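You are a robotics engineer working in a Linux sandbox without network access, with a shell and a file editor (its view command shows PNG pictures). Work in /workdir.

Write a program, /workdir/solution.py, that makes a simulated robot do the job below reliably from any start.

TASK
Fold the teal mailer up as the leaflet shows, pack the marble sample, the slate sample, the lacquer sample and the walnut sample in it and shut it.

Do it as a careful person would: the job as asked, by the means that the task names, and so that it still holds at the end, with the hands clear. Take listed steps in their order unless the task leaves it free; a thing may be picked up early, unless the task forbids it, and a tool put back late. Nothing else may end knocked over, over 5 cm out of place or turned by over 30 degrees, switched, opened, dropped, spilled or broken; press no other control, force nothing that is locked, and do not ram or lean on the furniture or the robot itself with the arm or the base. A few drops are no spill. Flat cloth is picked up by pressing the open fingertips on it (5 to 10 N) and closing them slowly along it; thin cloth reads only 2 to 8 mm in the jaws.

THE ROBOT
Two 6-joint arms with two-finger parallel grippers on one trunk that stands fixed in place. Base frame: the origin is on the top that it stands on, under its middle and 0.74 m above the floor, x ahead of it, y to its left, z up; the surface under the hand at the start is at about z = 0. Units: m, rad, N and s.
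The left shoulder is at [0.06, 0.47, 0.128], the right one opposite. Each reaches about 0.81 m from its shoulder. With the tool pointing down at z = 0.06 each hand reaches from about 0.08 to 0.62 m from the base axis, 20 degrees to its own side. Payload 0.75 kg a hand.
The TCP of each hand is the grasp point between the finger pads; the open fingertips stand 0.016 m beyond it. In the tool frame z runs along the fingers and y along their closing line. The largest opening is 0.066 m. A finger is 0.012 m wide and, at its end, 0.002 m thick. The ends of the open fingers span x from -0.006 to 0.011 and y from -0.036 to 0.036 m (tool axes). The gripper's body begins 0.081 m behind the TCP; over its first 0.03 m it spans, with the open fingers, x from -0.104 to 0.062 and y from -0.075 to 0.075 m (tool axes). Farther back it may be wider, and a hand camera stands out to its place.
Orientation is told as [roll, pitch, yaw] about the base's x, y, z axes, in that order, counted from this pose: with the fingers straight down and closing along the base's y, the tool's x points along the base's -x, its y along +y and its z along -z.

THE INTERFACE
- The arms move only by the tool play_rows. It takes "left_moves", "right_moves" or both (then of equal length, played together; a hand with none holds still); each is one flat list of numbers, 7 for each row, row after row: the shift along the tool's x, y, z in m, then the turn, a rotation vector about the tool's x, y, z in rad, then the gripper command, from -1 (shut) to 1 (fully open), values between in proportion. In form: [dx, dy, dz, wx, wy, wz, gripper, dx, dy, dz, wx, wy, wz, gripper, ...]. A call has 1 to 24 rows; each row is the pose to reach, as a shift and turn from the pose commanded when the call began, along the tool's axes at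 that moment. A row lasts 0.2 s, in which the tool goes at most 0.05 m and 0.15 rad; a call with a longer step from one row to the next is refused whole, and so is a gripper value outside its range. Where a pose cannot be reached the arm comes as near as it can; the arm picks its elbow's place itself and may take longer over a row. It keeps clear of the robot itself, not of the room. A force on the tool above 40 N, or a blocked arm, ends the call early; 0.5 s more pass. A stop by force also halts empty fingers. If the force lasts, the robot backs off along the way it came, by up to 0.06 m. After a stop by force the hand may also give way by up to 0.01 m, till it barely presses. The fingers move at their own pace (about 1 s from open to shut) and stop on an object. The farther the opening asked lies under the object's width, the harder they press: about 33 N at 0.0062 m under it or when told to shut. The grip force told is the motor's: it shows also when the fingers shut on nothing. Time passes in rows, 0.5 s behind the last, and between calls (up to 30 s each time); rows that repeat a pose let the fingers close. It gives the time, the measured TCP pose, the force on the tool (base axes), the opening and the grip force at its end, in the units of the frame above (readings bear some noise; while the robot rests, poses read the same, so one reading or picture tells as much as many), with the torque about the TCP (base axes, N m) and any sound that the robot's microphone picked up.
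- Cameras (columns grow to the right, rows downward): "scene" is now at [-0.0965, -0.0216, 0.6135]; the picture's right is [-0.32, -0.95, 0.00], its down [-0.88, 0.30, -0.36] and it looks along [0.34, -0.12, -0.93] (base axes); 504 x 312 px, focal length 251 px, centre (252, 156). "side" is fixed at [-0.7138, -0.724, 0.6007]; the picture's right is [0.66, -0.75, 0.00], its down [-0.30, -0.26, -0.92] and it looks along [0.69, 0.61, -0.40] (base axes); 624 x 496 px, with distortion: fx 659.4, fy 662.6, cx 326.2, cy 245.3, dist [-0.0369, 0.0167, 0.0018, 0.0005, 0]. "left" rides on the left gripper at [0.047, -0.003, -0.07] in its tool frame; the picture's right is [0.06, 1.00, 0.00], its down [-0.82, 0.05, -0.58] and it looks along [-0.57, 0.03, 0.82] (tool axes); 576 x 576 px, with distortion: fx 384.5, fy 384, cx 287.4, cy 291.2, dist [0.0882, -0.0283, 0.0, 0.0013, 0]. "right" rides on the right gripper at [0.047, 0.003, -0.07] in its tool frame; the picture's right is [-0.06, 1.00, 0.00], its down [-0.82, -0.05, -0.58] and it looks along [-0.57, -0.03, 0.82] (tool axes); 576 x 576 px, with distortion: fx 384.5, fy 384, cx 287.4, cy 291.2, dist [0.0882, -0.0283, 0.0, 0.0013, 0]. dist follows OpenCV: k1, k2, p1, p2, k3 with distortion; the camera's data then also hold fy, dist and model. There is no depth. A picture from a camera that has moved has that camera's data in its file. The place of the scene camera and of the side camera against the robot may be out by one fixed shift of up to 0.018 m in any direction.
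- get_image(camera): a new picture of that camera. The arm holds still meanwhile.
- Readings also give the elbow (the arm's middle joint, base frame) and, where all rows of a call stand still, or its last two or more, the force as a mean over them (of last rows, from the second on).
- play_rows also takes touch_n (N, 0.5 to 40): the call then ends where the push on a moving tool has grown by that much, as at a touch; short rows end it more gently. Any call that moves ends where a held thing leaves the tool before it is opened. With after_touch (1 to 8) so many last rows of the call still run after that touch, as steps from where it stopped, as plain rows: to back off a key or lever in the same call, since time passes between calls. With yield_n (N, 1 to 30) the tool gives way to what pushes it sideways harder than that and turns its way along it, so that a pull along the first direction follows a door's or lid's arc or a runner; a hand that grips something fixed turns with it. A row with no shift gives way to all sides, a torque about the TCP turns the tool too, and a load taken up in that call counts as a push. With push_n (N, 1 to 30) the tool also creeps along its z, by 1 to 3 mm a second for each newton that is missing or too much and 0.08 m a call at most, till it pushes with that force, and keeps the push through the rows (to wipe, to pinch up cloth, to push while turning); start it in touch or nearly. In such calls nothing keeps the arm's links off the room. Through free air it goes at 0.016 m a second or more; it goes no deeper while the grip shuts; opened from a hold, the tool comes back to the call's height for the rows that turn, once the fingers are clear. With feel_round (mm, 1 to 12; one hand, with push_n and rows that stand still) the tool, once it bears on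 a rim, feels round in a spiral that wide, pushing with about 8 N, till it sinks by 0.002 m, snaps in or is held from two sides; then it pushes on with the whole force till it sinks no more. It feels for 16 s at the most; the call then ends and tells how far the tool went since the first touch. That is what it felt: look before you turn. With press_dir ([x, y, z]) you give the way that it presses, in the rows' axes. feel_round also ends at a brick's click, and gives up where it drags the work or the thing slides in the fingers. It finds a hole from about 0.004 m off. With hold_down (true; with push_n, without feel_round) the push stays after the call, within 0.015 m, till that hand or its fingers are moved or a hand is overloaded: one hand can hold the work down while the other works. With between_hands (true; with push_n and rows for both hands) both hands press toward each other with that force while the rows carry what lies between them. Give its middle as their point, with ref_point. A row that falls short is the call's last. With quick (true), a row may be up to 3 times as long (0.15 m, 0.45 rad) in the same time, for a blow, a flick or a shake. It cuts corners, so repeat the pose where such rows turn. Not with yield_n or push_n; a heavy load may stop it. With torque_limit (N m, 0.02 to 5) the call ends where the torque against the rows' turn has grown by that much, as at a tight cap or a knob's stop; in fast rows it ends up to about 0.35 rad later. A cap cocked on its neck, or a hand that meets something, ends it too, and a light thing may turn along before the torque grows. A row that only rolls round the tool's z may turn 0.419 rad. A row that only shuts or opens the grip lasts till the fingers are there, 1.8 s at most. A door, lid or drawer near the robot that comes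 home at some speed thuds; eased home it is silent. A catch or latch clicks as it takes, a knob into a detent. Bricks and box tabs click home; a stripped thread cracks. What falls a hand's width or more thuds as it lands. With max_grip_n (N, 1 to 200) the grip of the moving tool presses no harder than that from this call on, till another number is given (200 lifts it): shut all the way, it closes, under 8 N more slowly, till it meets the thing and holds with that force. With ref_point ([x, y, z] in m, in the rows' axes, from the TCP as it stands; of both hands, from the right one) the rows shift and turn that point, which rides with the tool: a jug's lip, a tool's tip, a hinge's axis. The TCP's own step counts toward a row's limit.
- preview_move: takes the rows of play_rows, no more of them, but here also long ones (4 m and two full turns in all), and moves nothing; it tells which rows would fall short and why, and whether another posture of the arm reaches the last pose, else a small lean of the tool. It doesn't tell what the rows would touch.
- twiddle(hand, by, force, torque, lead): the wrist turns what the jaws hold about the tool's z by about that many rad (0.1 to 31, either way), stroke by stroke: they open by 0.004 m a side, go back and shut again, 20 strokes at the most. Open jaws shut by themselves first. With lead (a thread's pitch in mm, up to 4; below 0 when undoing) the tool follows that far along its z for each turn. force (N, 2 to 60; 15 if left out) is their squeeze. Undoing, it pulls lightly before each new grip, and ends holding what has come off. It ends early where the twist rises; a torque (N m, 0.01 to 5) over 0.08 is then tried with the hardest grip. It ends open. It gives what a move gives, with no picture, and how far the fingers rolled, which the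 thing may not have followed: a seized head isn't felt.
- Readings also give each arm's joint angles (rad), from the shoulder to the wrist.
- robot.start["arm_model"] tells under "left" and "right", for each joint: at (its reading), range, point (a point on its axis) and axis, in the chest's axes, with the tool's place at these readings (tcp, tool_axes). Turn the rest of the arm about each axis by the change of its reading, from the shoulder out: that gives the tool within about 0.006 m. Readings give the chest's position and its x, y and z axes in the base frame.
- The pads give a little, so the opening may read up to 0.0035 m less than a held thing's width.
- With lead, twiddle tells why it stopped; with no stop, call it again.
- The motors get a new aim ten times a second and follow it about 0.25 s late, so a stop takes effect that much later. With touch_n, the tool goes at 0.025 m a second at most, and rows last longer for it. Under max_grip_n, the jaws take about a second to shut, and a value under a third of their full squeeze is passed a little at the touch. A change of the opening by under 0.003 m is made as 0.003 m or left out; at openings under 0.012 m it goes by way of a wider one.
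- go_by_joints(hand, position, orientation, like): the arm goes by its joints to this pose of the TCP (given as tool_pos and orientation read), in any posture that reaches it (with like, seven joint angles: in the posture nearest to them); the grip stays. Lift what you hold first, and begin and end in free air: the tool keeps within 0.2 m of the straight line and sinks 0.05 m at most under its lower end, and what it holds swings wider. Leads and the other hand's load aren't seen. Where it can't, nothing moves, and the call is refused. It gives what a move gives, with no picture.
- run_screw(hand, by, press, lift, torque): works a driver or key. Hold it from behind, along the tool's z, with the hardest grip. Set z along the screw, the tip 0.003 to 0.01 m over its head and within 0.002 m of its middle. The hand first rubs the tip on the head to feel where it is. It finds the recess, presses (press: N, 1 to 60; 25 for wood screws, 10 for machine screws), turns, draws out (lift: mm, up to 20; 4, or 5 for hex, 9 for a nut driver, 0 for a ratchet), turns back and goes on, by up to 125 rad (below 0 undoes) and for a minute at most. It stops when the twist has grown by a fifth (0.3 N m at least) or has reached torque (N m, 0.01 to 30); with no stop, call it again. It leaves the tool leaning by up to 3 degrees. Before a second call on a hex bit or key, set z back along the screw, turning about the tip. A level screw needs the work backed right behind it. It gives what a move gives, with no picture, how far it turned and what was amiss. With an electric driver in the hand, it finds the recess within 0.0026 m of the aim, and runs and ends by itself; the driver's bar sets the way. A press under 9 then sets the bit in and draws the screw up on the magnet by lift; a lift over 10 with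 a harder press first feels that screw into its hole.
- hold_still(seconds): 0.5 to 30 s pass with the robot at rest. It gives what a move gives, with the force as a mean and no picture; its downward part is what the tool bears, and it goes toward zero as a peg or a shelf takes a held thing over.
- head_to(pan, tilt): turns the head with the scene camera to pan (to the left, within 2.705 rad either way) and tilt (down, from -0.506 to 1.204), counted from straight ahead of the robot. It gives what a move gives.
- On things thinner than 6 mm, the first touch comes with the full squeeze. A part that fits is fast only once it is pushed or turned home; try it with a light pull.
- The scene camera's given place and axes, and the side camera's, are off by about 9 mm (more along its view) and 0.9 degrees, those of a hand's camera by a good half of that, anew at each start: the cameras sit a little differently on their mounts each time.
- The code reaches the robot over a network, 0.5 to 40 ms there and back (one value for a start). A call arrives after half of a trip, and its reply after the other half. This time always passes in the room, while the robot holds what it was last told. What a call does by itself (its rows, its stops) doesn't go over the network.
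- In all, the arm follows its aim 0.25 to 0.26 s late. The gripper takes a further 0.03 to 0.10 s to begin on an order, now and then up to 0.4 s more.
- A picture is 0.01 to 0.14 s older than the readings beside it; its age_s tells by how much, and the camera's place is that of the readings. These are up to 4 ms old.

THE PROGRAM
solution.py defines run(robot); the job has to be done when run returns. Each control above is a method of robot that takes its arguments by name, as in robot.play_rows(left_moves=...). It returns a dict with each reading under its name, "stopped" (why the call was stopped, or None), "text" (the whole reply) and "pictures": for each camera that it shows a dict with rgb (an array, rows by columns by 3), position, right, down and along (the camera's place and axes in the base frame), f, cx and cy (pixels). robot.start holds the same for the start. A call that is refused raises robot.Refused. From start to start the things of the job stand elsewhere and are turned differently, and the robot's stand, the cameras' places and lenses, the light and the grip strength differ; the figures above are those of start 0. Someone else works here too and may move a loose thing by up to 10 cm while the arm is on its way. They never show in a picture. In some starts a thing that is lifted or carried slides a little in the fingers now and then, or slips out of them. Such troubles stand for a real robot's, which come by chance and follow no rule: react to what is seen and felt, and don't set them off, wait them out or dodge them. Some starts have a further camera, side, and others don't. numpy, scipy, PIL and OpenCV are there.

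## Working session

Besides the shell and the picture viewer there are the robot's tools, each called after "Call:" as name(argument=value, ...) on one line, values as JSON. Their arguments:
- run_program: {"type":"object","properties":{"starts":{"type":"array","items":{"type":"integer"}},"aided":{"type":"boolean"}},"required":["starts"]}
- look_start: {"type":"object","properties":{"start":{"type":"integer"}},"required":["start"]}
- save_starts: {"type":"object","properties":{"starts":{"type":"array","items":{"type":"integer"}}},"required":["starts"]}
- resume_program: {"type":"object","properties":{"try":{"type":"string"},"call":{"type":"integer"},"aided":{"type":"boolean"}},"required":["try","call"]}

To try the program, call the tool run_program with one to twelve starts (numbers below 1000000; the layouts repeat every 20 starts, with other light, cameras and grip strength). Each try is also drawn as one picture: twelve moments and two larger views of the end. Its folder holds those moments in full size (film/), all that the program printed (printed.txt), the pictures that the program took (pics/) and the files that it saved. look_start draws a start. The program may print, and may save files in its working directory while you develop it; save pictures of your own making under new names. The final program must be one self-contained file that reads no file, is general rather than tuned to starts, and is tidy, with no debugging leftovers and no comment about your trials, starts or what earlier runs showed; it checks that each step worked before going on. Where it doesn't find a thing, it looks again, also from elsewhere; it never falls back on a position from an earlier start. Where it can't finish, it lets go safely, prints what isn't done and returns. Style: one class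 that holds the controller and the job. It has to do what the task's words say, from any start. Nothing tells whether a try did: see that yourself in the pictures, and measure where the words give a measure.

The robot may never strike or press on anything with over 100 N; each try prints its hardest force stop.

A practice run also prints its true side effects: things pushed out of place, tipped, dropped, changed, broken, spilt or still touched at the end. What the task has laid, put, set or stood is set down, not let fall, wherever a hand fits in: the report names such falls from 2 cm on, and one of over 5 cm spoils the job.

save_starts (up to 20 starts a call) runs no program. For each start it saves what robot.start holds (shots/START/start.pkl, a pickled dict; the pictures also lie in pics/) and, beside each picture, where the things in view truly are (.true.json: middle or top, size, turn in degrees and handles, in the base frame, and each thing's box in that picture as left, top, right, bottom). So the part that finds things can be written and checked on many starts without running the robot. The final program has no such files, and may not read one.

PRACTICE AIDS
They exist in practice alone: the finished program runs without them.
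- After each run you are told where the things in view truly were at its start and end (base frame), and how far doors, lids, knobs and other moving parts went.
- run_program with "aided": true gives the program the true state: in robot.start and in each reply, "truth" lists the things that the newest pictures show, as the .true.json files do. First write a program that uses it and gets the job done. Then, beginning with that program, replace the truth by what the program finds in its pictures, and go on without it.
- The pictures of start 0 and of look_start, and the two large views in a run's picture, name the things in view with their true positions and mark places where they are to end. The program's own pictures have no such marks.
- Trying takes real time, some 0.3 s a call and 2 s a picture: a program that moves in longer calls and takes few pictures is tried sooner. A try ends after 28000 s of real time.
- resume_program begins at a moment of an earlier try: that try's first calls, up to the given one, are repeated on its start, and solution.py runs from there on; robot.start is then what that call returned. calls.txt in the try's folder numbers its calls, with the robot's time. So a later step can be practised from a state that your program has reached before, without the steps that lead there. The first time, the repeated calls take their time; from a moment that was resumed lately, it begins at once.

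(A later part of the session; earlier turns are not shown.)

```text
truly, at the end (base frame, m): teal mailer middle [0.242, 0.064, 0.002], turned -90.0 degrees; marble sample middle [0.278, 0.101, 0.011], turned 179.0 degrees; teal mailer inside top [0.246, 0.064, 0.003], turned -90.0 degrees; slate sample middle [0.28, 0.029, 0.011], turned -180.0 degrees; lacquer sample middle [0.222, 0.096, 0.011], turned -179.0 degrees; walnut sample middle [0.222, 0.028, 0.011], turned -180.0 degrees; blue pyjama top middle [0.324, -0.4, 0.029], its own corners (two of the hem, then the upper outer ends) [[0.372, -0.42, 0.002], [0.306, -0.414, 0.001], [0.238, -0.42, 0.001], [0.389, -0.362, 0.001]], the middle of its top edge [0.269, -0.385, 0.022], 20% lying open; teal mailer left wall top middle [0.242, 0.16, 0.065], turned to 81.5 degrees (shut 90.0, open 0.0); teal mailer left back ear middle [0.275, 0.16, 0.031], turned to 89.6 degrees (shut 90.0, open 0.0); teal mailer left outer wall middle [0.242, 0.163, 0.033], turned to 89.6 degrees (shut 90.0, open 0.0); teal mailer left inner wall middle [0.242, 0.156, 0.035], turned to 97.8 degrees (shut 90.0, open 0.0); fingertip towel middle [0.28, 0.71, 0.023], its own corners [[0.336, 0.695, 0.003], [0.292, 0.608, 0.003], [0.227, 0.621, 0.003], [0.358, 0.745, 0.003]], 27% lying open; teal mailer left lid wing middle [0.242, 0.152, 0.039], turned to 89.1 degrees (shut 90.0, open 0.0); teal mailer left front ear middle [0.207, 0.159, 0.032], turned to 89.5 degrees (shut 90.0, open 0.0); fingertip towel middle [0.454, 0.679, 0.019], its own corners [[0.475, 0.755, 0.003], [0.546, 0.674, 0.003], [0.334, 0.617, 0.003], [0.465, 0.736, 0.029]], 33% lying open; sample board middle [0.225, -0.166, 0.005], turned -176.0 degrees
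truly, parts that move: teal mailer tuck flap turns from 90 (shut) to 0 (open) degrees: -0 at the start, -1.6 to 124.3 on the way, 88.6 at the end; teal mailer lid turns from 90 (shut) to 0 (open) degrees: -0 at the start, -6.5 to 91 on the way, 91 at the end; teal mailer right lid wing turns from 90 (shut) to 0 (open) degrees: 0 at the start, 0 to 157.1 on the way, 89.1 at the end; teal mailer left lid wing turns from 90 (shut) to 0 (open) degrees: 0 at the start, 0 to 156 on the way, 89.1 at the end; teal mailer back wall turns from 90 (shut) to 0 (open) degrees: -0 at the start, -0 to 149.8 on the way, 91.2 at the end; teal mailer right back ear turns from 90 (shut) to 0 (open) degrees: 0 at the start, -36.5 to 156.3 on the way, 89.6 at the end; teal mailer left back ear turns from 90 (shut) to 0 (open) degrees: 0 at the start, -16.9 to 154.3 on the way, 89.6 at the end; teal mailer right outer wall turns from 90 (shut) to 0 (open) degrees: 0 at the start, -0.1 to 90.6 on the way, 89.6 at the end
Trying to pack the lacquer sample: the sample is not where it was seen.
The mailer is packed and shut.

start 1003: the program ran to its end; ended at 1137 s after 796 calls; force stops 1, the hardest at 40 N; side effects: none; picture: runs/097_start1003/film.png
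truly, at the start (base frame, m): teal mailer middle [0.12, 0.161, 0.002], turned -106.0 degrees; marble sample middle [0.151, -0.228, 0.014], turned 0.0 degrees; teal mailer inside top [0.124, 0.16, 0.003], turned -106.0 degrees; slate sample middle [0.233, -0.138, 0.014], turned 0.0 degrees; lacquer sample middle [0.229, -0.232, 0.014], turned -6.0 degrees; walnut sample middle [0.155, -0.135, 0.014], turned -6.0 degrees; teal mailer tuck flap middle [0.382, 0.086, 0.002], turned to -0.0 degrees (shut 90.0, open 0.0); teal mailer lid middle [0.298, 0.11, 0.002], turned to -0.0 degrees (shut 90.0, open 0.0); mailer leaflet middle [0.522, 0.028, 0.133], turned -106.0 degrees; teal mailer right lid wing middle [0.268, 0.004, 0.002], turned to 0.0 degrees (shut 90.0, open 0.0); teal mailer left lid wing middle [0.329, 0.216, 0.002], turned to 0.0 degrees (shut 90.0, open 0.0); teal mailer back wall middle [0.21, 0.135, 0.002], turned to -0.0 degrees (shut 90.0, open 0.0); teal mailer right back ear middle [0.175, 0.018, 0.002], turned to 0.0 degrees (shut 90.0, open 0.0); teal mailer left back ear middle [0.242, 0.253, 0.002], turned to 0.0 degrees (shut 90.0, open 0.0); sample board middle [0.192, -0.183, 0.005], turned -3.0 degrees; teal mailer right outer wall middle [0.085, 0.036, 0.002], turned to 0.0 degrees (shut 90.0, open 0.0)
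truly, at the end (base frame, m): teal mailer middle [0.238, 0.064, 0.002], turned -91.0 degrees; marble sample middle [0.275, 0.101, 0.011], turned -1.0 degrees; teal mailer inside top [0.242, 0.064, 0.003], turned -91.0 degrees; slate sample middle [0.277, 0.029, 0.011], turned -1.0 degrees; lacquer sample middle [0.22, 0.102, 0.011], turned 0.0 degrees; walnut sample middle [0.217, 0.03, 0.011], turned 1.0 degrees; blue pyjama top middle [0.324, -0.4, 0.029], its own corners (two of the hem, then the upper outer ends) [[0.372, -0.42, 0.002], [0.306, -0.414, 0.001], [0.238, -0.42, 0.001], [0.389, -0.362, 0.001]], the middle of its top edge [0.269, -0.385, 0.022], 20% lying open; teal mailer left wall top middle [0.24, 0.16, 0.065], turned to 83.4 degrees (shut 90.0, open 0.0); teal mailer left back ear middle [0.273, 0.159, 0.031], turned to 89.6 degrees (shut 90.0, open 0.0); teal mailer left outer wall middle [0.24, 0.163, 0.033], turned to 89.6 degrees (shut 90.0, open 0.0); fingertip towel middle [0.28, 0.71, 0.023], its own corners [[0.336, 0.695, 0.003], [0.292, 0.608, 0.003], [0.227, 0.621, 0.003], [0.358, 0.745, 0.003]], 27% lying open; teal mailer left inner wall middle [0.24, 0.156, 0.034], turned to 95.9 degrees (shut 90.0, open 0.0); teal mailer left lid wing middle [0.24, 0.152, 0.039], turned to 89.1 degrees (shut 90.0, open 0.0); teal mailer left front ear middle [0.205, 0.16, 0.032], turned to 89.5 degrees (shut 90.0, open 0.0); fingertip towel middle [0.454, 0.679, 0.019], its own corners [[0.475, 0.755, 0.003], [0.546, 0.674, 0.003], [0.334, 0.617, 0.003], [0.464, 0.736, 0.029]], 33% lying open; sample board middle [0.193, -0.183, 0.005], turned -3.0 degrees
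truly, parts that move: teal mailer tuck flap turns from 90 (shut) to 0 (open) degrees: -0 at the start, -1.4 to 123.3 on the way, 88.6 at the end; teal mailer lid turns from 90 (shut) to 0 (open) degrees: -0 at the start, -6.3 to 91.1 on the way, 91 at the end; teal mailer right lid wing turns from 90 (shut) to 0 (open) degrees: 0 at the start, 0 to 157.4 on the way, 89.1 at the end; teal mailer left lid wing turns from 90 (shut) to 0 (open) degrees: 0 at the start, 0 to 155.4 on the way, 89.1 at the end; teal mailer back wall turns from 90 (shut) to 0 (open) degrees: -0 at the start, -0 to 149.7 on the way, 91.2 at the end; teal mailer right back ear turns from 90 (shut) to 0 (open) degrees: 0 at the start, -36.4 to 157.7 on the way, 89.6 at the end; teal mailer left back ear turns from 90 (shut) to 0 (open) degrees: 0 at the start, -16.7 to 152.5 on the way, 89.6 at the end; teal mailer right outer wall turns from 90 (shut) to 0 (open) degrees: 0 at the start, -0.2 to 91 on the way, 89.6 at the end
The mailer is packed and shut.

start 1004: the program ran to its end; ended at 1100 s after 788 calls; force stops 1, the hardest at 40 N; side effects: none; picture: runs/097_start1004/film.png
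truly, at the start (base frame, m): teal mailer middle [0.047, 0.176, 0.002], turned -113.0 degrees; marble sample middle [0.229, -0.119, 0.014], turned 174.0 degrees; teal mailer inside top [0.051, 0.175, 0.003], turned -113.0 degrees; slate sample middle [0.137, -0.2, 0.014], turned 174.0 degrees; lacquer sample middle [0.151, -0.107, 0.014], turned 168.0 degrees; walnut sample middle [0.214, -0.212, 0.014], turned 168.0 degrees; mailer leaflet middle [0.471, 0.101, 0.133], turned -85.0 degrees; teal mailer tuck flap middle [0.299, 0.072, 0.002], turned to -0.0 degrees (shut 90.0, open 0.0); teal mailer left lid wing middle [0.261, 0.207, 0.002], turned to 0.0 degrees (shut 90.0, open 0.0); teal mailer lid middle [0.218, 0.106, 0.002], turned to -0.0 degrees (shut 90.0, open 0.0); teal mailer left back ear middle [0.179, 0.254, 0.002], turned to 0.0 degrees (shut 90.0, open 0.0); sample board middle [0.183, -0.16, 0.005], turned 171.0 degrees; teal mailer back wall middle [0.133, 0.141, 0.002], turned to -0.0 degrees (shut 90.0, open 0.0); teal mailer right lid wing middle [0.176, 0.003, 0.002], turned to 0.0 degrees (shut 90.0, open 0.0); blue pyjama top middle [0.274, -0.4, 0.029], its own corners (two of the hem, then the upper outer ends) [[0.322, -0.42, 0.002], [0.256, -0.414, 0.001], [0.188, -0.42, 0.001], [0.339, -0.362, 0.001]], the middle of its top edge [0.219, -0.385, 0.022], 20% lying open; teal mailer right back ear middle [0.085, 0.028, 0.002], turned to 0.0 degrees (shut 90.0, open 0.0)
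truly, at the end (base frame, m): teal mailer middle [0.246, 0.07, 0.002], turned -90.0 degrees; marble sample middle [0.283, 0.109, 0.011], turned 0.0 degrees; teal mailer inside top [0.25, 0.07, 0.003], turned -90.0 degrees; slate sample middle [0.285, 0.036, 0.011], turned 179.0 degrees; lacquer sample middle [0.227, 0.108, 0.011], turned -90.0 degrees; walnut sample middle [0.228, 0.034, 0.011], turned -180.0 degrees; blue pyjama top middle [0.274, -0.4, 0.029], its own corners (two of the hem, then the upper outer ends) [[0.322, -0.42, 0.002], [0.256, -0.414, 0.001], [0.188, -0.42, 0.001], [0.339, -0.362, 0.001]], the middle of its top edge [0.219, -0.385, 0.022], 20% lying open; teal mailer left wall top middle [0.246, 0.165, 0.065], turned to 80.5 degrees (shut 90.0, open 0.0); fingertip towel middle [0.404, 0.679, 0.019], its own corners [[0.425, 0.755, 0.003], [0.496, 0.674, 0.003], [0.284, 0.617, 0.003], [0.414, 0.736, 0.029]], 33% lying open; teal mailer left back ear middle [0.28, 0.165, 0.031], turned to 89.6 degrees (shut 90.0, open 0.0); teal mailer left outer wall middle [0.246, 0.169, 0.033], turned to 89.6 degrees (shut 90.0, open 0.0); teal mailer left inner wall middle [0.246, 0.162, 0.035], turned to 98.8 degrees (shut 90.0, open 0.0); teal mailer left lid wing middle [0.247, 0.158, 0.039], turned to 89.1 degrees (shut 90.0, open 0.0); fingertip towel middle [0.23, 0.71, 0.023], its own corners [[0.286, 0.695, 0.003], [0.242, 0.608, 0.003], [0.177, 0.621, 0.003], [0.308, 0.745, 0.003]], 27% lying open; teal mailer left front ear middle [0.212, 0.165, 0.032], turned to 89.5 degrees (shut 90.0, open 0.0); sample board middle [0.183, -0.16, 0.005], turned 171.0 degrees
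truly, parts that move: teal mailer tuck flap turns from 90 (shut) to 0 (open) degrees: -0 at the start, -1.4 to 123 on the way, 88.3 at the end; teal mailer left lid wing turns from 90 (shut) to 0 (open) degrees: 0 at the start, 0 to 155.8 on the way, 89.1 at the end; teal mailer lid turns from 90 (shut) to 0 (open) degrees: -0 at the start, -6.9 to 91.3 on the way, 91.3 at the end; teal mailer left back ear turns from 90 (shut) to 0 (open) degrees: 0 at the start, -17.2 to 154.5 on the way, 89.6 at the end; teal mailer back wall turns from 90 (shut) to 0 (open) degrees: -0 at the start, -0 to 150 on the way, 90.9 at the end; teal mailer right lid wing turns from 90 (shut) to 0 (open) degrees: 0 at the start, 0 to 156.7 on the way, 89.1 at the end; teal mailer right back ear turns from 90 (shut) to 0 (open) degrees: 0 at the start, -37.3 to 156.3 on the way, 89.6 at the end; teal mailer right outer wall turns from 90 (shut) to 0 (open) degrees: 0 at the start, -0.1 to 90.9 on the way, 89.6 at the end
The mailer is packed and shut.

start 1005: the program ran to its end; ended at 1168 s after 830 calls; force stops 0; side effects: none; picture: runs/097_start1005/film.png
truly, at the start (base frame, m): teal mailer middle [0.035, 0.182, 0.002], turned -72.0 degrees; marble sample middle [0.161, -0.223, 0.014], turned 9.0 degrees; teal mailer inside top [0.039, 0.183, 0.003], turned -72.0 degrees; slate sample middle [0.229, -0.121, 0.014], turned 9.0 degrees; lacquer sample middle [0.239, -0.215, 0.014], turned 3.0 degrees; walnut sample middle [0.151, -0.129, 0.014], turned 3.0 degrees; teal mailer right lid wing middle [0.246, 0.134, 0.002], turned to 0.0 degrees (shut 90.0, open 0.0); blue pyjama top middle [0.324, -0.4, 0.029], its own corners (two of the hem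, then the upper outer ends) [[0.372, -0.42, 0.002], [0.306, -0.414, 0.001], [0.238, -0.42, 0.001], [0.389, -0.362, 0.001]], the middle of its top edge [0.269, -0.385, 0.022], 20% lying open; mailer leaflet middle [0.544, 0.041, 0.133], turned -90.0 degrees; sample board middle [0.195, -0.172, 0.005], turned 6.0 degrees; teal mailer tuck flap middle [0.294, 0.266, 0.002], turned to -0.0 degrees (shut 90.0, open 0.0); teal mailer right back ear middle [0.16, 0.094, 0.002], turned to 0.0 degrees (shut 90.0, open 0.0); teal mailer lid middle [0.211, 0.239, 0.002], turned to -0.0 degrees (shut 90.0, open 0.0); teal mailer back wall middle [0.124, 0.21, 0.002], turned to -0.0 degrees (shut 90.0, open 0.0); teal mailer right wall top middle [0.086, 0.025, 0.002], turned to 0.0 degrees (shut 90.0, open 0.0); teal mailer right inner wall middle [0.097, -0.008, 0.002], turned to 0.0 degrees (shut 90.0, open 0.0)
truly, at the end (base frame, m): teal mailer middle [0.231, 0.072, 0.002], turned -88.0 degrees; marble sample middle [0.265, 0.107, 0.011], turned -180.0 degrees; teal mailer inside top [0.235, 0.072, 0.003], turned -88.0 degrees; slate sample middle [0.269, 0.037, 0.011], turned 2.0 degrees; lacquer sample middle [0.213, 0.106, 0.011], turned 1.0 degrees; walnut sample middle [0.212, 0.035, 0.011], turned 2.0 degrees; blue pyjama top middle [0.324, -0.4, 0.029], its own corners (two of the hem, then the upper outer ends) [[0.372, -0.42, 0.002], [0.306, -0.414, 0.001], [0.238, -0.42, 0.001], [0.389, -0.362, 0.001]], the middle of its top edge [0.269, -0.385, 0.022], 20% lying open; teal mailer left wall top middle [0.228, 0.167, 0.065], turned to 80.6 degrees (shut 90.0, open 0.0); fingertip towel middle [0.28, 0.71, 0.023], its own corners [[0.336, 0.695, 0.003], [0.292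, 0.608, 0.003], [0.227, 0.621, 0.003], [0.358, 0.745, 0.003]], 27% lying open; teal mailer left back ear middle [0.262, 0.168, 0.031], turned to 89.6 degrees (shut 90.0, open 0.0); teal mailer left outer wall middle [0.228, 0.171, 0.033], turned to 89.6 degrees (shut 90.0, open 0.0); teal mailer left inner wall middle [0.228, 0.164, 0.035], turned to 98.7 degrees (shut 90.0, open 0.0); fingertip towel middle [0.454, 0.679, 0.019], its own corners [[0.475, 0.755, 0.003], [0.546, 0.674, 0.003], [0.334, 0.617, 0.003], [0.465, 0.736, 0.029]], 33% lying open; teal mailer left lid wing middle [0.229, 0.16, 0.039], turned to 89.1 degrees (shut 90.0, open 0.0); teal mailer left front ear middle [0.194, 0.166, 0.032], turned to 89.5 degrees (shut 90.0, open 0.0); sample board middle [0.195, -0.171, 0.005], turned 6.0 degrees
truly, parts that move: teal mailer right lid wing turns from 90 (shut) to 0 (open) degrees: 0 at the start, 0 to 156.9 on the way, 89.1 at the end; teal mailer tuck flap turns from 90 (shut) to 0 (open) degrees: -0 at the start, -3.1 to 122.4 on the way, 88.5 at the end; teal mailer right back ear turns from 90 (shut) to 0 (open) degrees: 0 at the start, -35.3 to 155 on the way, 89.6 at the end; teal mailer lid turns from 90 (shut) to 0 (open) degrees: -0 at the start, -5.6 to 91.1 on the way, 91.1 at the end; teal mailer back wall turns from 90 (shut) to 0 (open) degrees: -0 at the start, -0 to 149.4 on the way, 91.1 at the end; teal mailer right wall top turns from 90 (shut) to 0 (open) degrees: 0 at the start, -1 to 98 on the way, 80.8 at the end; teal mailer right inner wall turns from 90 (shut) to 0 (open) degrees: 0 at the start, 0 to 125.3 on the way, 98.5 at the end; teal mailer right outer wall turns from 90 (shut) to 0 (open) degrees: 0 at the start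, -0.1 to 90.6 on the way, 89.6 at the end
Trying to pack the marble sample: the sample has slipped out of the fingers.
The mailer is packed and shut.

start 1006: the program ran to its end; ended at 1117 s after 788 calls; force stops 0; side effects: none; picture: runs/097_start1006/film.png
truly, at the start (base frame, m): teal mailer middle [0.119, 0.174, 0.002], turned -118.0 degrees; marble sample middle [0.074, -0.129, 0.014], turned -96.0 degrees; teal mailer inside top [0.123, 0.172, 0.003], turned -118.0 degrees; slate sample middle [0.154, -0.221, 0.014], turned -96.0 degrees; lacquer sample middle [0.062, -0.206, 0.014], turned -102.0 degrees; walnut sample middle [0.167, -0.144, 0.014], turned -102.0 degrees; teal mailer tuck flap middle [0.359, 0.046, 0.002], turned to -0.0 degrees (shut 90.0, open 0.0); teal mailer lid middle [0.282, 0.087, 0.002], turned to -0.0 degrees (shut 90.0, open 0.0); mailer leaflet middle [0.524, 0.154, 0.133], turned -90.0 degrees; teal mailer right lid wing middle [0.231, -0.011, 0.002], turned to 0.0 degrees (shut 90.0, open 0.0); teal mailer left lid wing middle [0.335, 0.184, 0.002], turned to 0.0 degrees (shut 90.0, open 0.0); teal mailer back wall middle [0.201, 0.13, 0.002], turned to -0.0 degrees (shut 90.0, open 0.0); teal mailer right back ear middle [0.143, 0.023, 0.002], turned to 0.0 degrees (shut 90.0, open 0.0); teal mailer left back ear middle [0.258, 0.239, 0.002], turned to 0.0 degrees (shut 90.0, open 0.0); blue pyjama top middle [0.324, -0.4, 0.029], its own corners (two of the hem, then the upper outer ends) [[0.372, -0.42, 0.002], [0.306, -0.414, 0.001], [0.238, -0.42, 0.001], [0.389, -0.362, 0.001]], the middle of its top edge [0.269, -0.385, 0.022], 20% lying open; sample board middle [0.114, -0.175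, 0.005], turned -99.0 degrees
truly, at the end (base frame, m): teal mailer middle [0.24, 0.07, 0.002], turned -91.0 degrees; marble sample middle [0.278, 0.107, 0.011], turned -2.0 degrees; teal mailer inside top [0.244, 0.07, 0.003], turned -91.0 degrees; slate sample middle [0.275, 0.035, 0.011], turned -2.0 degrees; lacquer sample middle [0.221, 0.107, 0.011], turned -1.0 degrees; walnut sample middle [0.22, 0.035, 0.011], turned -1.0 degrees; blue pyjama top middle [0.324, -0.4, 0.029], its own corners (two of the hem, then the upper outer ends) [[0.372, -0.42, 0.002], [0.306, -0.414, 0.001], [0.238, -0.42, 0.001], [0.389, -0.362, 0.001]], the middle of its top edge [0.269, -0.385, 0.022], 20% lying open; teal mailer left wall top middle [0.241, 0.165, 0.065], turned to 80.7 degrees (shut 90.0, open 0.0); fingertip towel middle [0.28, 0.71, 0.023], its own corners [[0.336, 0.695, 0.003], [0.292, 0.608, 0.003], [0.227, 0.621, 0.003], [0.358, 0.745, 0.003]], 27% lying open; teal mailer left back ear middle [0.275, 0.165, 0.031], turned to 89.6 degrees (shut 90.0, open 0.0); teal mailer left outer wall middle [0.241, 0.169, 0.033], turned to 89.6 degrees (shut 90.0, open 0.0); teal mailer left inner wall middle [0.241, 0.162, 0.035], turned to 98.6 degrees (shut 90.0, open 0.0); fingertip towel middle [0.454, 0.679, 0.019], its own corners [[0.475, 0.755, 0.003], [0.546, 0.674, 0.003], [0.334, 0.617, 0.003], [0.464, 0.736, 0.029]], 33% lying open; teal mailer left lid wing middle [0.241, 0.158, 0.039], turned to 89.1 degrees (shut 90.0, open 0.0); teal mailer left front ear middle [0.207, 0.166, 0.032], turned to 89.5 degrees (shut 90.0, open 0.0); mailer leaflet middle [0.524, 0.154, 0.133], turned -90.0 degrees
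truly, parts that move: teal mailer tuck flap turns from 90 (shut) to 0 (open) degrees: -0 at the start, -0.9 to 120.2 on the way, 88.6 at the end; teal mailer lid turns from 90 (shut) to 0 (open) degrees: -0 at the start, -5.3 to 91 on the way, 91 at the end; teal mailer right lid wing turns from 90 (shut) to 0 (open) degrees: 0 at the start, 0 to 156.9 on the way, 89.1 at the end; teal mailer left lid wing turns from 90 (shut) to 0 (open) degrees: 0 at the start, 0 to 156.2 on the way, 89.1 at the end; teal mailer back wall turns from 90 (shut) to 0 (open) degrees: -0 at the start, -0 to 148.6 on the way, 91.2 at the end; teal mailer right back ear turns from 90 (shut) to 0 (open) degrees: 0 at the start, -33.4 to 154.4 on the way, 89.6 at the end; teal mailer left back ear turns from 90 (shut) to 0 (open) degrees: 0 at the start, -13.9 to 156.8 on the way, 89.6 at the end; teal mailer right outer wall turns from 90 (shut) to 0 (open) degrees: 0 at the start, -0.1 to 90.8 on the way, 89.6 at the end
The mailer is packed and shut.

start 1007: the program ran to its end; ended at 1137 s after 796 calls; force stops 0; side effects: none; picture: runs/097_start1007/film.png
truly, at the start (base frame, m): teal mailer middle [0.047, 0.174, 0.002], turned -107.0 degrees; marble sample middle [0.042, -0.13, 0.014], turned -79.0 degrees; teal mailer inside top [0.05, 0.173, 0.003], turned -107.0 degrees; slate sample middle [0.146, -0.195, 0.014], turned -79.0 degrees; lacquer sample middle [0.053, -0.208, 0.014], turned -85.0 degrees; walnut sample middle [0.135, -0.118, 0.014], turned -85.0 degrees; teal mailer tuck flap middle [0.307, 0.095, 0.002], turned to -0.0 degrees (shut 90.0, open 0.0); teal mailer lid middle [0.223, 0.12, 0.002], turned to -0.0 degrees (shut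 90.0, open 0.0); teal mailer right lid wing middle [0.192, 0.014, 0.002], turned to 0.0 degrees (shut 90.0, open 0.0); teal mailer left lid wing middle [0.256, 0.226, 0.002], turned to 0.0 degrees (shut 90.0, open 0.0); mailer leaflet middle [0.551, 0.221, 0.133], turned -96.0 degrees; teal mailer back wall middle [0.136, 0.147, 0.002], turned to -0.0 degrees (shut 90.0, open 0.0); blue pyjama top middle [0.324, -0.4, 0.029], its own corners (two of the hem, then the upper outer ends) [[0.372, -0.42, 0.002], [0.306, -0.414, 0.001], [0.238, -0.42, 0.001], [0.389, -0.362, 0.001]], the middle of its top edge [0.269, -0.385, 0.022], 20% lying open; teal mailer right back ear middle [0.099, 0.03, 0.002], turned to 0.0 degrees (shut 90.0, open 0.0); sample board middle [0.094, -0.163, 0.005], turned -82.0 degrees; teal mailer left back ear middle [0.17, 0.264, 0.002], turned to 0.0 degrees (shut 90.0, open 0.0)
truly, at the end (base frame, m): teal mailer middle [0.239, 0.069, 0.002], turned -91.0 degrees; marble sample middle [0.273, 0.105, 0.011], turned 180.0 degrees; teal mailer inside top [0.243, 0.069, 0.003], turned -91.0 degrees; slate sample middle [0.278, 0.033, 0.011], turned -2.0 degrees; lacquer sample middle [0.22, 0.106, 0.011], turned 0.0 degrees; walnut sample middle [0.219, 0.032, 0.011], turned 179.0 degrees; blue pyjama top middle [0.324, -0.4, 0.029], its own corners (two of the hem, then the upper outer ends) [[0.372, -0.42, 0.002], [0.306, -0.414, 0.001], [0.238, -0.42, 0.001], [0.389, -0.362, 0.001]], the middle of its top edge [0.269, -0.385, 0.022], 20% lying open; teal mailer left wall top middle [0.241, 0.164, 0.065], turned to 88.9 degrees (shut 90.0, open 0.0); fingertip towel middle [0.28, 0.71, 0.023], its own corners [[0.336, 0.695, 0.003],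 [0.292, 0.608, 0.003], [0.227, 0.621, 0.003], [0.358, 0.745, 0.003]], 27% lying open; teal mailer left back ear middle [0.274, 0.164, 0.031], turned to 89.6 degrees (shut 90.0, open 0.0); teal mailer left outer wall middle [0.241, 0.168, 0.033], turned to 89.6 degrees (shut 90.0, open 0.0); teal mailer left inner wall middle [0.241, 0.16, 0.034], turned to 90.5 degrees (shut 90.0, open 0.0); fingertip towel middle [0.454, 0.679, 0.019], its own corners [[0.475, 0.755, 0.003], [0.546, 0.674, 0.003], [0.334, 0.617, 0.003], [0.465, 0.736, 0.029]], 33% lying open; teal mailer left lid wing middle [0.241, 0.156, 0.039], turned to 89.1 degrees (shut 90.0, open 0.0); teal mailer left front ear middle [0.207, 0.165, 0.032], turned to 89.5 degrees (shut 90.0, open 0.0); mailer leaflet middle [0.551, 0.221, 0.133], turned -96.0 degrees
truly, parts that move: teal mailer tuck flap turns from 90 (shut) to 0 (open) degrees: -0 at the start, -1.4 to 121.8 on the way, 88.3 at the end; teal mailer lid turns from 90 (shut) to 0 (open) degrees: -0 at the start, -5.7 to 91.3 on the way, 91.3 at the end; teal mailer right lid wing turns from 90 (shut) to 0 (open) degrees: 0 at the start, 0 to 157.3 on the way, 89.1 at the end; teal mailer left lid wing turns from 90 (shut) to 0 (open) degrees: 0 at the start, 0 to 155.5 on the way, 89.1 at the end; teal mailer back wall turns from 90 (shut) to 0 (open) degrees: -0 at the start, -0 to 149.8 on the way, 90.9 at the end; teal mailer right back ear turns from 90 (shut) to 0 (open) degrees: 0 at the start, -36 to 154.1 on the way, 89.6 at the end; teal mailer left back ear turns from 90 (shut) to 0 (open) degrees: 0 at the start, -16.8 to 156.6 on the way, 89.6 at the end; teal mailer right outer wall turns from 90 (shut) to 0 (open) degrees: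 0 at the start, -0.1 to 90.6 on the way, 89.6 at the end
The mailer is packed and shut.

start 1008: the program ran to its end; ended at 1083 s after 780 calls; force stops 2, the hardest at 40 N; side effects: none; picture: runs/097_start1008/film.png
truly, at the start (base frame, m): teal mailer middle [0.07, 0.159, 0.002], turned -90.0 degrees; marble sample middle [0.123, -0.212, 0.014], turned 163.0 degrees; teal mailer inside top [0.074, 0.159, 0.003], turned -90.0 degrees; slate sample middle [0.017, -0.272, 0.014], turned 163.0 degrees; lacquer sample middle [0.05, -0.184, 0.014], turned 157.0 degrees; walnut sample middle [0.09, -0.3, 0.014], turned 157.0 degrees; blue pyjama top middle [0.324, -0.4, 0.029], its own corners (two of the hem, then the upper outer ends) [[0.372, -0.42, 0.002], [0.306, -0.414, 0.001], [0.238, -0.42, 0.001], [0.389, -0.362, 0.001]], the middle of its top edge [0.269, -0.385, 0.022], 20% lying open; fingertip towel middle [0.454, 0.679, 0.019], its own corners [[0.475, 0.755, 0.003], [0.546, 0.674, 0.003], [0.334, 0.617, 0.003], [0.464, 0.736, 0.029]], 33% lying open; teal mailer left lid wing middle [0.255, 0.27, 0.002], turned to 0.0 degrees (shut 90.0, open 0.0); fingertip towel middle [0.28, 0.71, 0.023], its own corners [[0.336, 0.695, 0.003], [0.292, 0.608, 0.003], [0.227, 0.621, 0.003], [0.358, 0.745, 0.003]], 27% lying open; mailer leaflet middle [0.525, 0.18, 0.133], turned -98.0 degrees; teal mailer left back ear middle [0.161, 0.281, 0.002], turned to 0.0 degrees (shut 90.0, open 0.0); teal mailer tuck flap middle [0.342, 0.159, 0.002], turned to -0.0 degrees (shut 90.0, open 0.0); teal mailer lid middle [0.254, 0.159, 0.002], turned to -0.0 degrees (shut 90.0, open 0.0); teal mailer left inner wall middle [0.069, 0.358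, 0.002], turned to 0.0 degrees (shut 90.0, open 0.0); teal mailer left wall top middle [0.069, 0.324, 0.002], turned to 0.0 degrees (shut 90.0, open 0.0)
truly, at the end (base frame, m): teal mailer middle [0.238, 0.067, 0.002], turned -91.0 degrees; marble sample middle [0.276, 0.105, 0.011], turned -1.0 degrees; teal mailer inside top [0.242, 0.067, 0.003], turned -91.0 degrees; slate sample middle [0.275, 0.032, 0.011], turned -1.0 degrees; lacquer sample middle [0.22, 0.105, 0.011], turned 179.0 degrees; walnut sample middle [0.218, 0.033, 0.011], turned -91.0 degrees; blue pyjama top middle [0.324, -0.4, 0.029], its own corners (two of the hem, then the upper outer ends) [[0.372, -0.42, 0.002], [0.306, -0.414, 0.001], [0.238, -0.42, 0.001], [0.389, -0.362, 0.001]], the middle of its top edge [0.269, -0.385, 0.022], 20% lying open; teal mailer left wall top middle [0.24, 0.162, 0.065], turned to 81.0 degrees (shut 90.0, open 0.0); teal mailer left back ear middle [0.274, 0.161, 0.031], turned to 89.6 degrees (shut 90.0, open 0.0); teal mailer left outer wall middle [0.24, 0.165, 0.033], turned to 89.6 degrees (shut 90.0, open 0.0); teal mailer left inner wall middle [0.24, 0.158, 0.035], turned to 98.3 degrees (shut 90.0, open 0.0); teal mailer left lid wing middle [0.24, 0.154, 0.039], turned to 89.1 degrees (shut 90.0, open 0.0); fingertip towel middle [0.28, 0.71, 0.023], its own corners [[0.336, 0.695, 0.003], [0.292, 0.608, 0.003], [0.227, 0.621, 0.003], [0.358, 0.745, 0.003]], 27% lying open; teal mailer left front ear middle [0.206, 0.163, 0.032], turned to 89.5 degrees (shut 90.0, open 0.0); fingertip towel middle [0.454, 0.679, 0.019], its own corners [[0.475, 0.755, 0.003], [0.546, 0.674, 0.003], [0.334, 0.617, 0.003], [0.464, 0.736, 0.029]], 33% lying open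; mailer leaflet middle [0.525, 0.18, 0.133], turned -98.0 degrees
truly, parts that move: teal mailer left lid wing turns from 90 (shut) to 0 (open) degrees: 0 at the start, 0 to 155.7 on the way, 89.1 at the end; teal mailer left back ear turns from 90 (shut) to 0 (open) degrees: 0 at the start, -16.3 to 155.5 on the way, 89.6 at the end; teal mailer tuck flap turns from 90 (shut) to 0 (open) degrees: -0 at the start, -1.3 to 121.5 on the way, 88.3 at the end; teal mailer lid turns from 90 (shut) to 0 (open) degrees: -0 at the start, -6.4 to 91.3 on the way, 91.3 at the end; teal mailer left inner wall turns from 90 (shut) to 0 (open) degrees: 0 at the start, 0 to 121.2 on the way, 98.3 at the end; teal mailer left wall top turns from 90 (shut) to 0 (open) degrees: 0 at the start, -0.2 to 98.8 on the way, 81 at the end; teal mailer back wall turns from 90 (shut) to 0 (open) degrees: -0 at the start, -0 to 149.6 on the way, 90.9 at the end; teal mailer right back ear turns from 90 (shut) to 0 (open) degrees: 0 at the start, -36.3 to 157.2 on the way, 89.6 at the end
The mailer is packed and shut.

start 1009: the program ran to its end; ended at 1167 s after 812 calls; force stops 0; side effects: none; picture: runs/097_start1009/film.png
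truly, at the start (base frame, m): teal mailer middle [0.108, 0.172, 0.002], turned -79.0 degrees; marble sample middle [0.089, -0.131, 0.014], turned -77.0 degrees; teal mailer inside top [0.112, 0.173, 0.003], turned -79.0 degrees; slate sample middle [0.195, -0.192, 0.014], turned -77.0 degrees; lacquer sample middle [0.102, -0.208, 0.014], turned -83.0 degrees; walnut sample middle [0.182, -0.116, 0.014], turned -83.0 degrees; teal mailer right lid wing middle [0.312, 0.099, 0.002], turned to 0.0 degrees (shut 90.0, open 0.0); mailer leaflet middle [0.55, 0.104, 0.133], turned -99.0 degrees; teal mailer right back ear middle [0.222, 0.07, 0.002], turned to 0.0 degrees (shut 90.0, open 0.0); teal mailer lid middle [0.289, 0.208, 0.002], turned to -0.0 degrees (shut 90.0, open 0.0); teal mailer tuck flap middle [0.376, 0.224, 0.002], turned to -0.0 degrees (shut 90.0, open 0.0); teal mailer back wall middle [0.2, 0.19, 0.002], turned to -0.0 degrees (shut 90.0, open 0.0); teal mailer right outer wall middle [0.134, 0.044, 0.002], turned to 0.0 degrees (shut 90.0, open 0.0); teal mailer right wall top middle [0.14, 0.01, 0.002], turned to 0.0 degrees (shut 90.0, open 0.0); teal mailer right inner wall middle [0.147, -0.023, 0.002], turned to 0.0 degrees (shut 90.0, open 0.0); teal mailer left lid wing middle [0.269, 0.316, 0.002], turned to 0.0 degrees (shut 90.0, open 0.0)
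truly, at the end (base frame, m): teal mailer middle [0.24, 0.071, 0.002], turned -90.0 degrees; marble sample middle [0.275, 0.106, 0.011], turned 179.0 degrees; teal mailer inside top [0.244, 0.071, 0.003], turned -90.0 degrees; slate sample middle [0.279, 0.035, 0.011], turned -179.0 degrees; lacquer sample middle [0.219, 0.104, 0.011], turned -179.0 degrees; walnut sample middle [0.22, 0.035, 0.011], turned 1.0 degrees; blue pyjama top middle [0.324, -0.4, 0.029], its own corners (two of the hem, then the upper outer ends) [[0.372, -0.42, 0.002], [0.306, -0.414, 0.001], [0.238, -0.42, 0.001], [0.389, -0.362, 0.001]], the middle of its top edge [0.269, -0.385, 0.022], 20% lying open; teal mailer left wall top middle [0.24, 0.166, 0.065], turned to 83.7 degrees (shut 90.0, open 0.0); teal mailer left back ear middle [0.274, 0.166, 0.031], turned to 89.6 degrees (shut 90.0, open 0.0); fingertip towel middle [0.28, 0.71, 0.023], its own corners [[0.336, 0.695, 0.003], [0.292, 0.608, 0.003], [0.227, 0.621, 0.003], [0.358, 0.745, 0.003]], 27% lying open; teal mailer left outer wall middle [0.24, 0.169, 0.033], turned to 89.6 degrees (shut 90.0, open 0.0); teal mailer left inner wall middle [0.24, 0.162, 0.034], turned to 95.6 degrees (shut 90.0, open 0.0); teal mailer left lid wing middle [0.241, 0.158, 0.039], turned to 89.1 degrees (shut 90.0, open 0.0); fingertip towel middle [0.454, 0.679, 0.019], its own corners [[0.475, 0.755, 0.003], [0.546, 0.674, 0.003], [0.334, 0.617, 0.003], [0.464, 0.736, 0.029]], 33% lying open; teal mailer left front ear middle [0.206, 0.166, 0.032], turned to 89.5 degrees (shut 90.0, open 0.0); sample board middle [0.142, -0.162, 0.005], turned -80.0 degrees
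truly, parts that move: teal mailer right lid wing turns from 90 (shut) to 0 (open) degrees: 0 at the start, 0 to 157.6 on the way, 89.1 at the end; teal mailer right back ear turns from 90 (shut) to 0 (open) degrees: 0 at the start, -33.4 to 153.9 on the way, 89.6 at the end; teal mailer lid turns from 90 (shut) to 0 (open) degrees: -0 at the start, -4.6 to 91.2 on the way, 91.2 at the end; teal mailer tuck flap turns from 90 (shut) to 0 (open) degrees: -0 at the start, -0.8 to 123.9 on the way, 88.4 at the end; teal mailer back wall turns from 90 (shut) to 0 (open) degrees: -0 at the start, -0 to 148.7 on the way, 91 at the end; teal mailer right outer wall turns from 90 (shut) to 0 (open) degrees: 0 at the start, -0.1 to 91 on the way, 89.6 at the end; teal mailer right wall top turns from 90 (shut) to 0 (open) degrees: 0 at the start, -1 to 97.8 on the way, 84.1 at the end; teal mailer right inner wall turns from 90 (shut) to 0 (open) degrees: 0 at the start, 0 to 111.7 on the way, 95.2 at the end
The mailer is packed and shut.
```

```bash
cd /workdir && md5sum solution.py final_v1.py && ls runs | tail -15 && ls runs/097_start1005
```

```text
6455d7f0e66832dd56ee49e42f5f4998  solution.py
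6455d7f0e66832dd56ee49e42f5f4998  final_v1.py
092_start206
093_start206
094_start306
095_start306
096_start306
097_start1000
097_start1001
097_start1002
097_start1003
097_start1004
097_start1005
097_start1006
097_start1007
097_start1008
097_start1009
calls.txt
film
film.png
pics
printed.txt
solution.py
```

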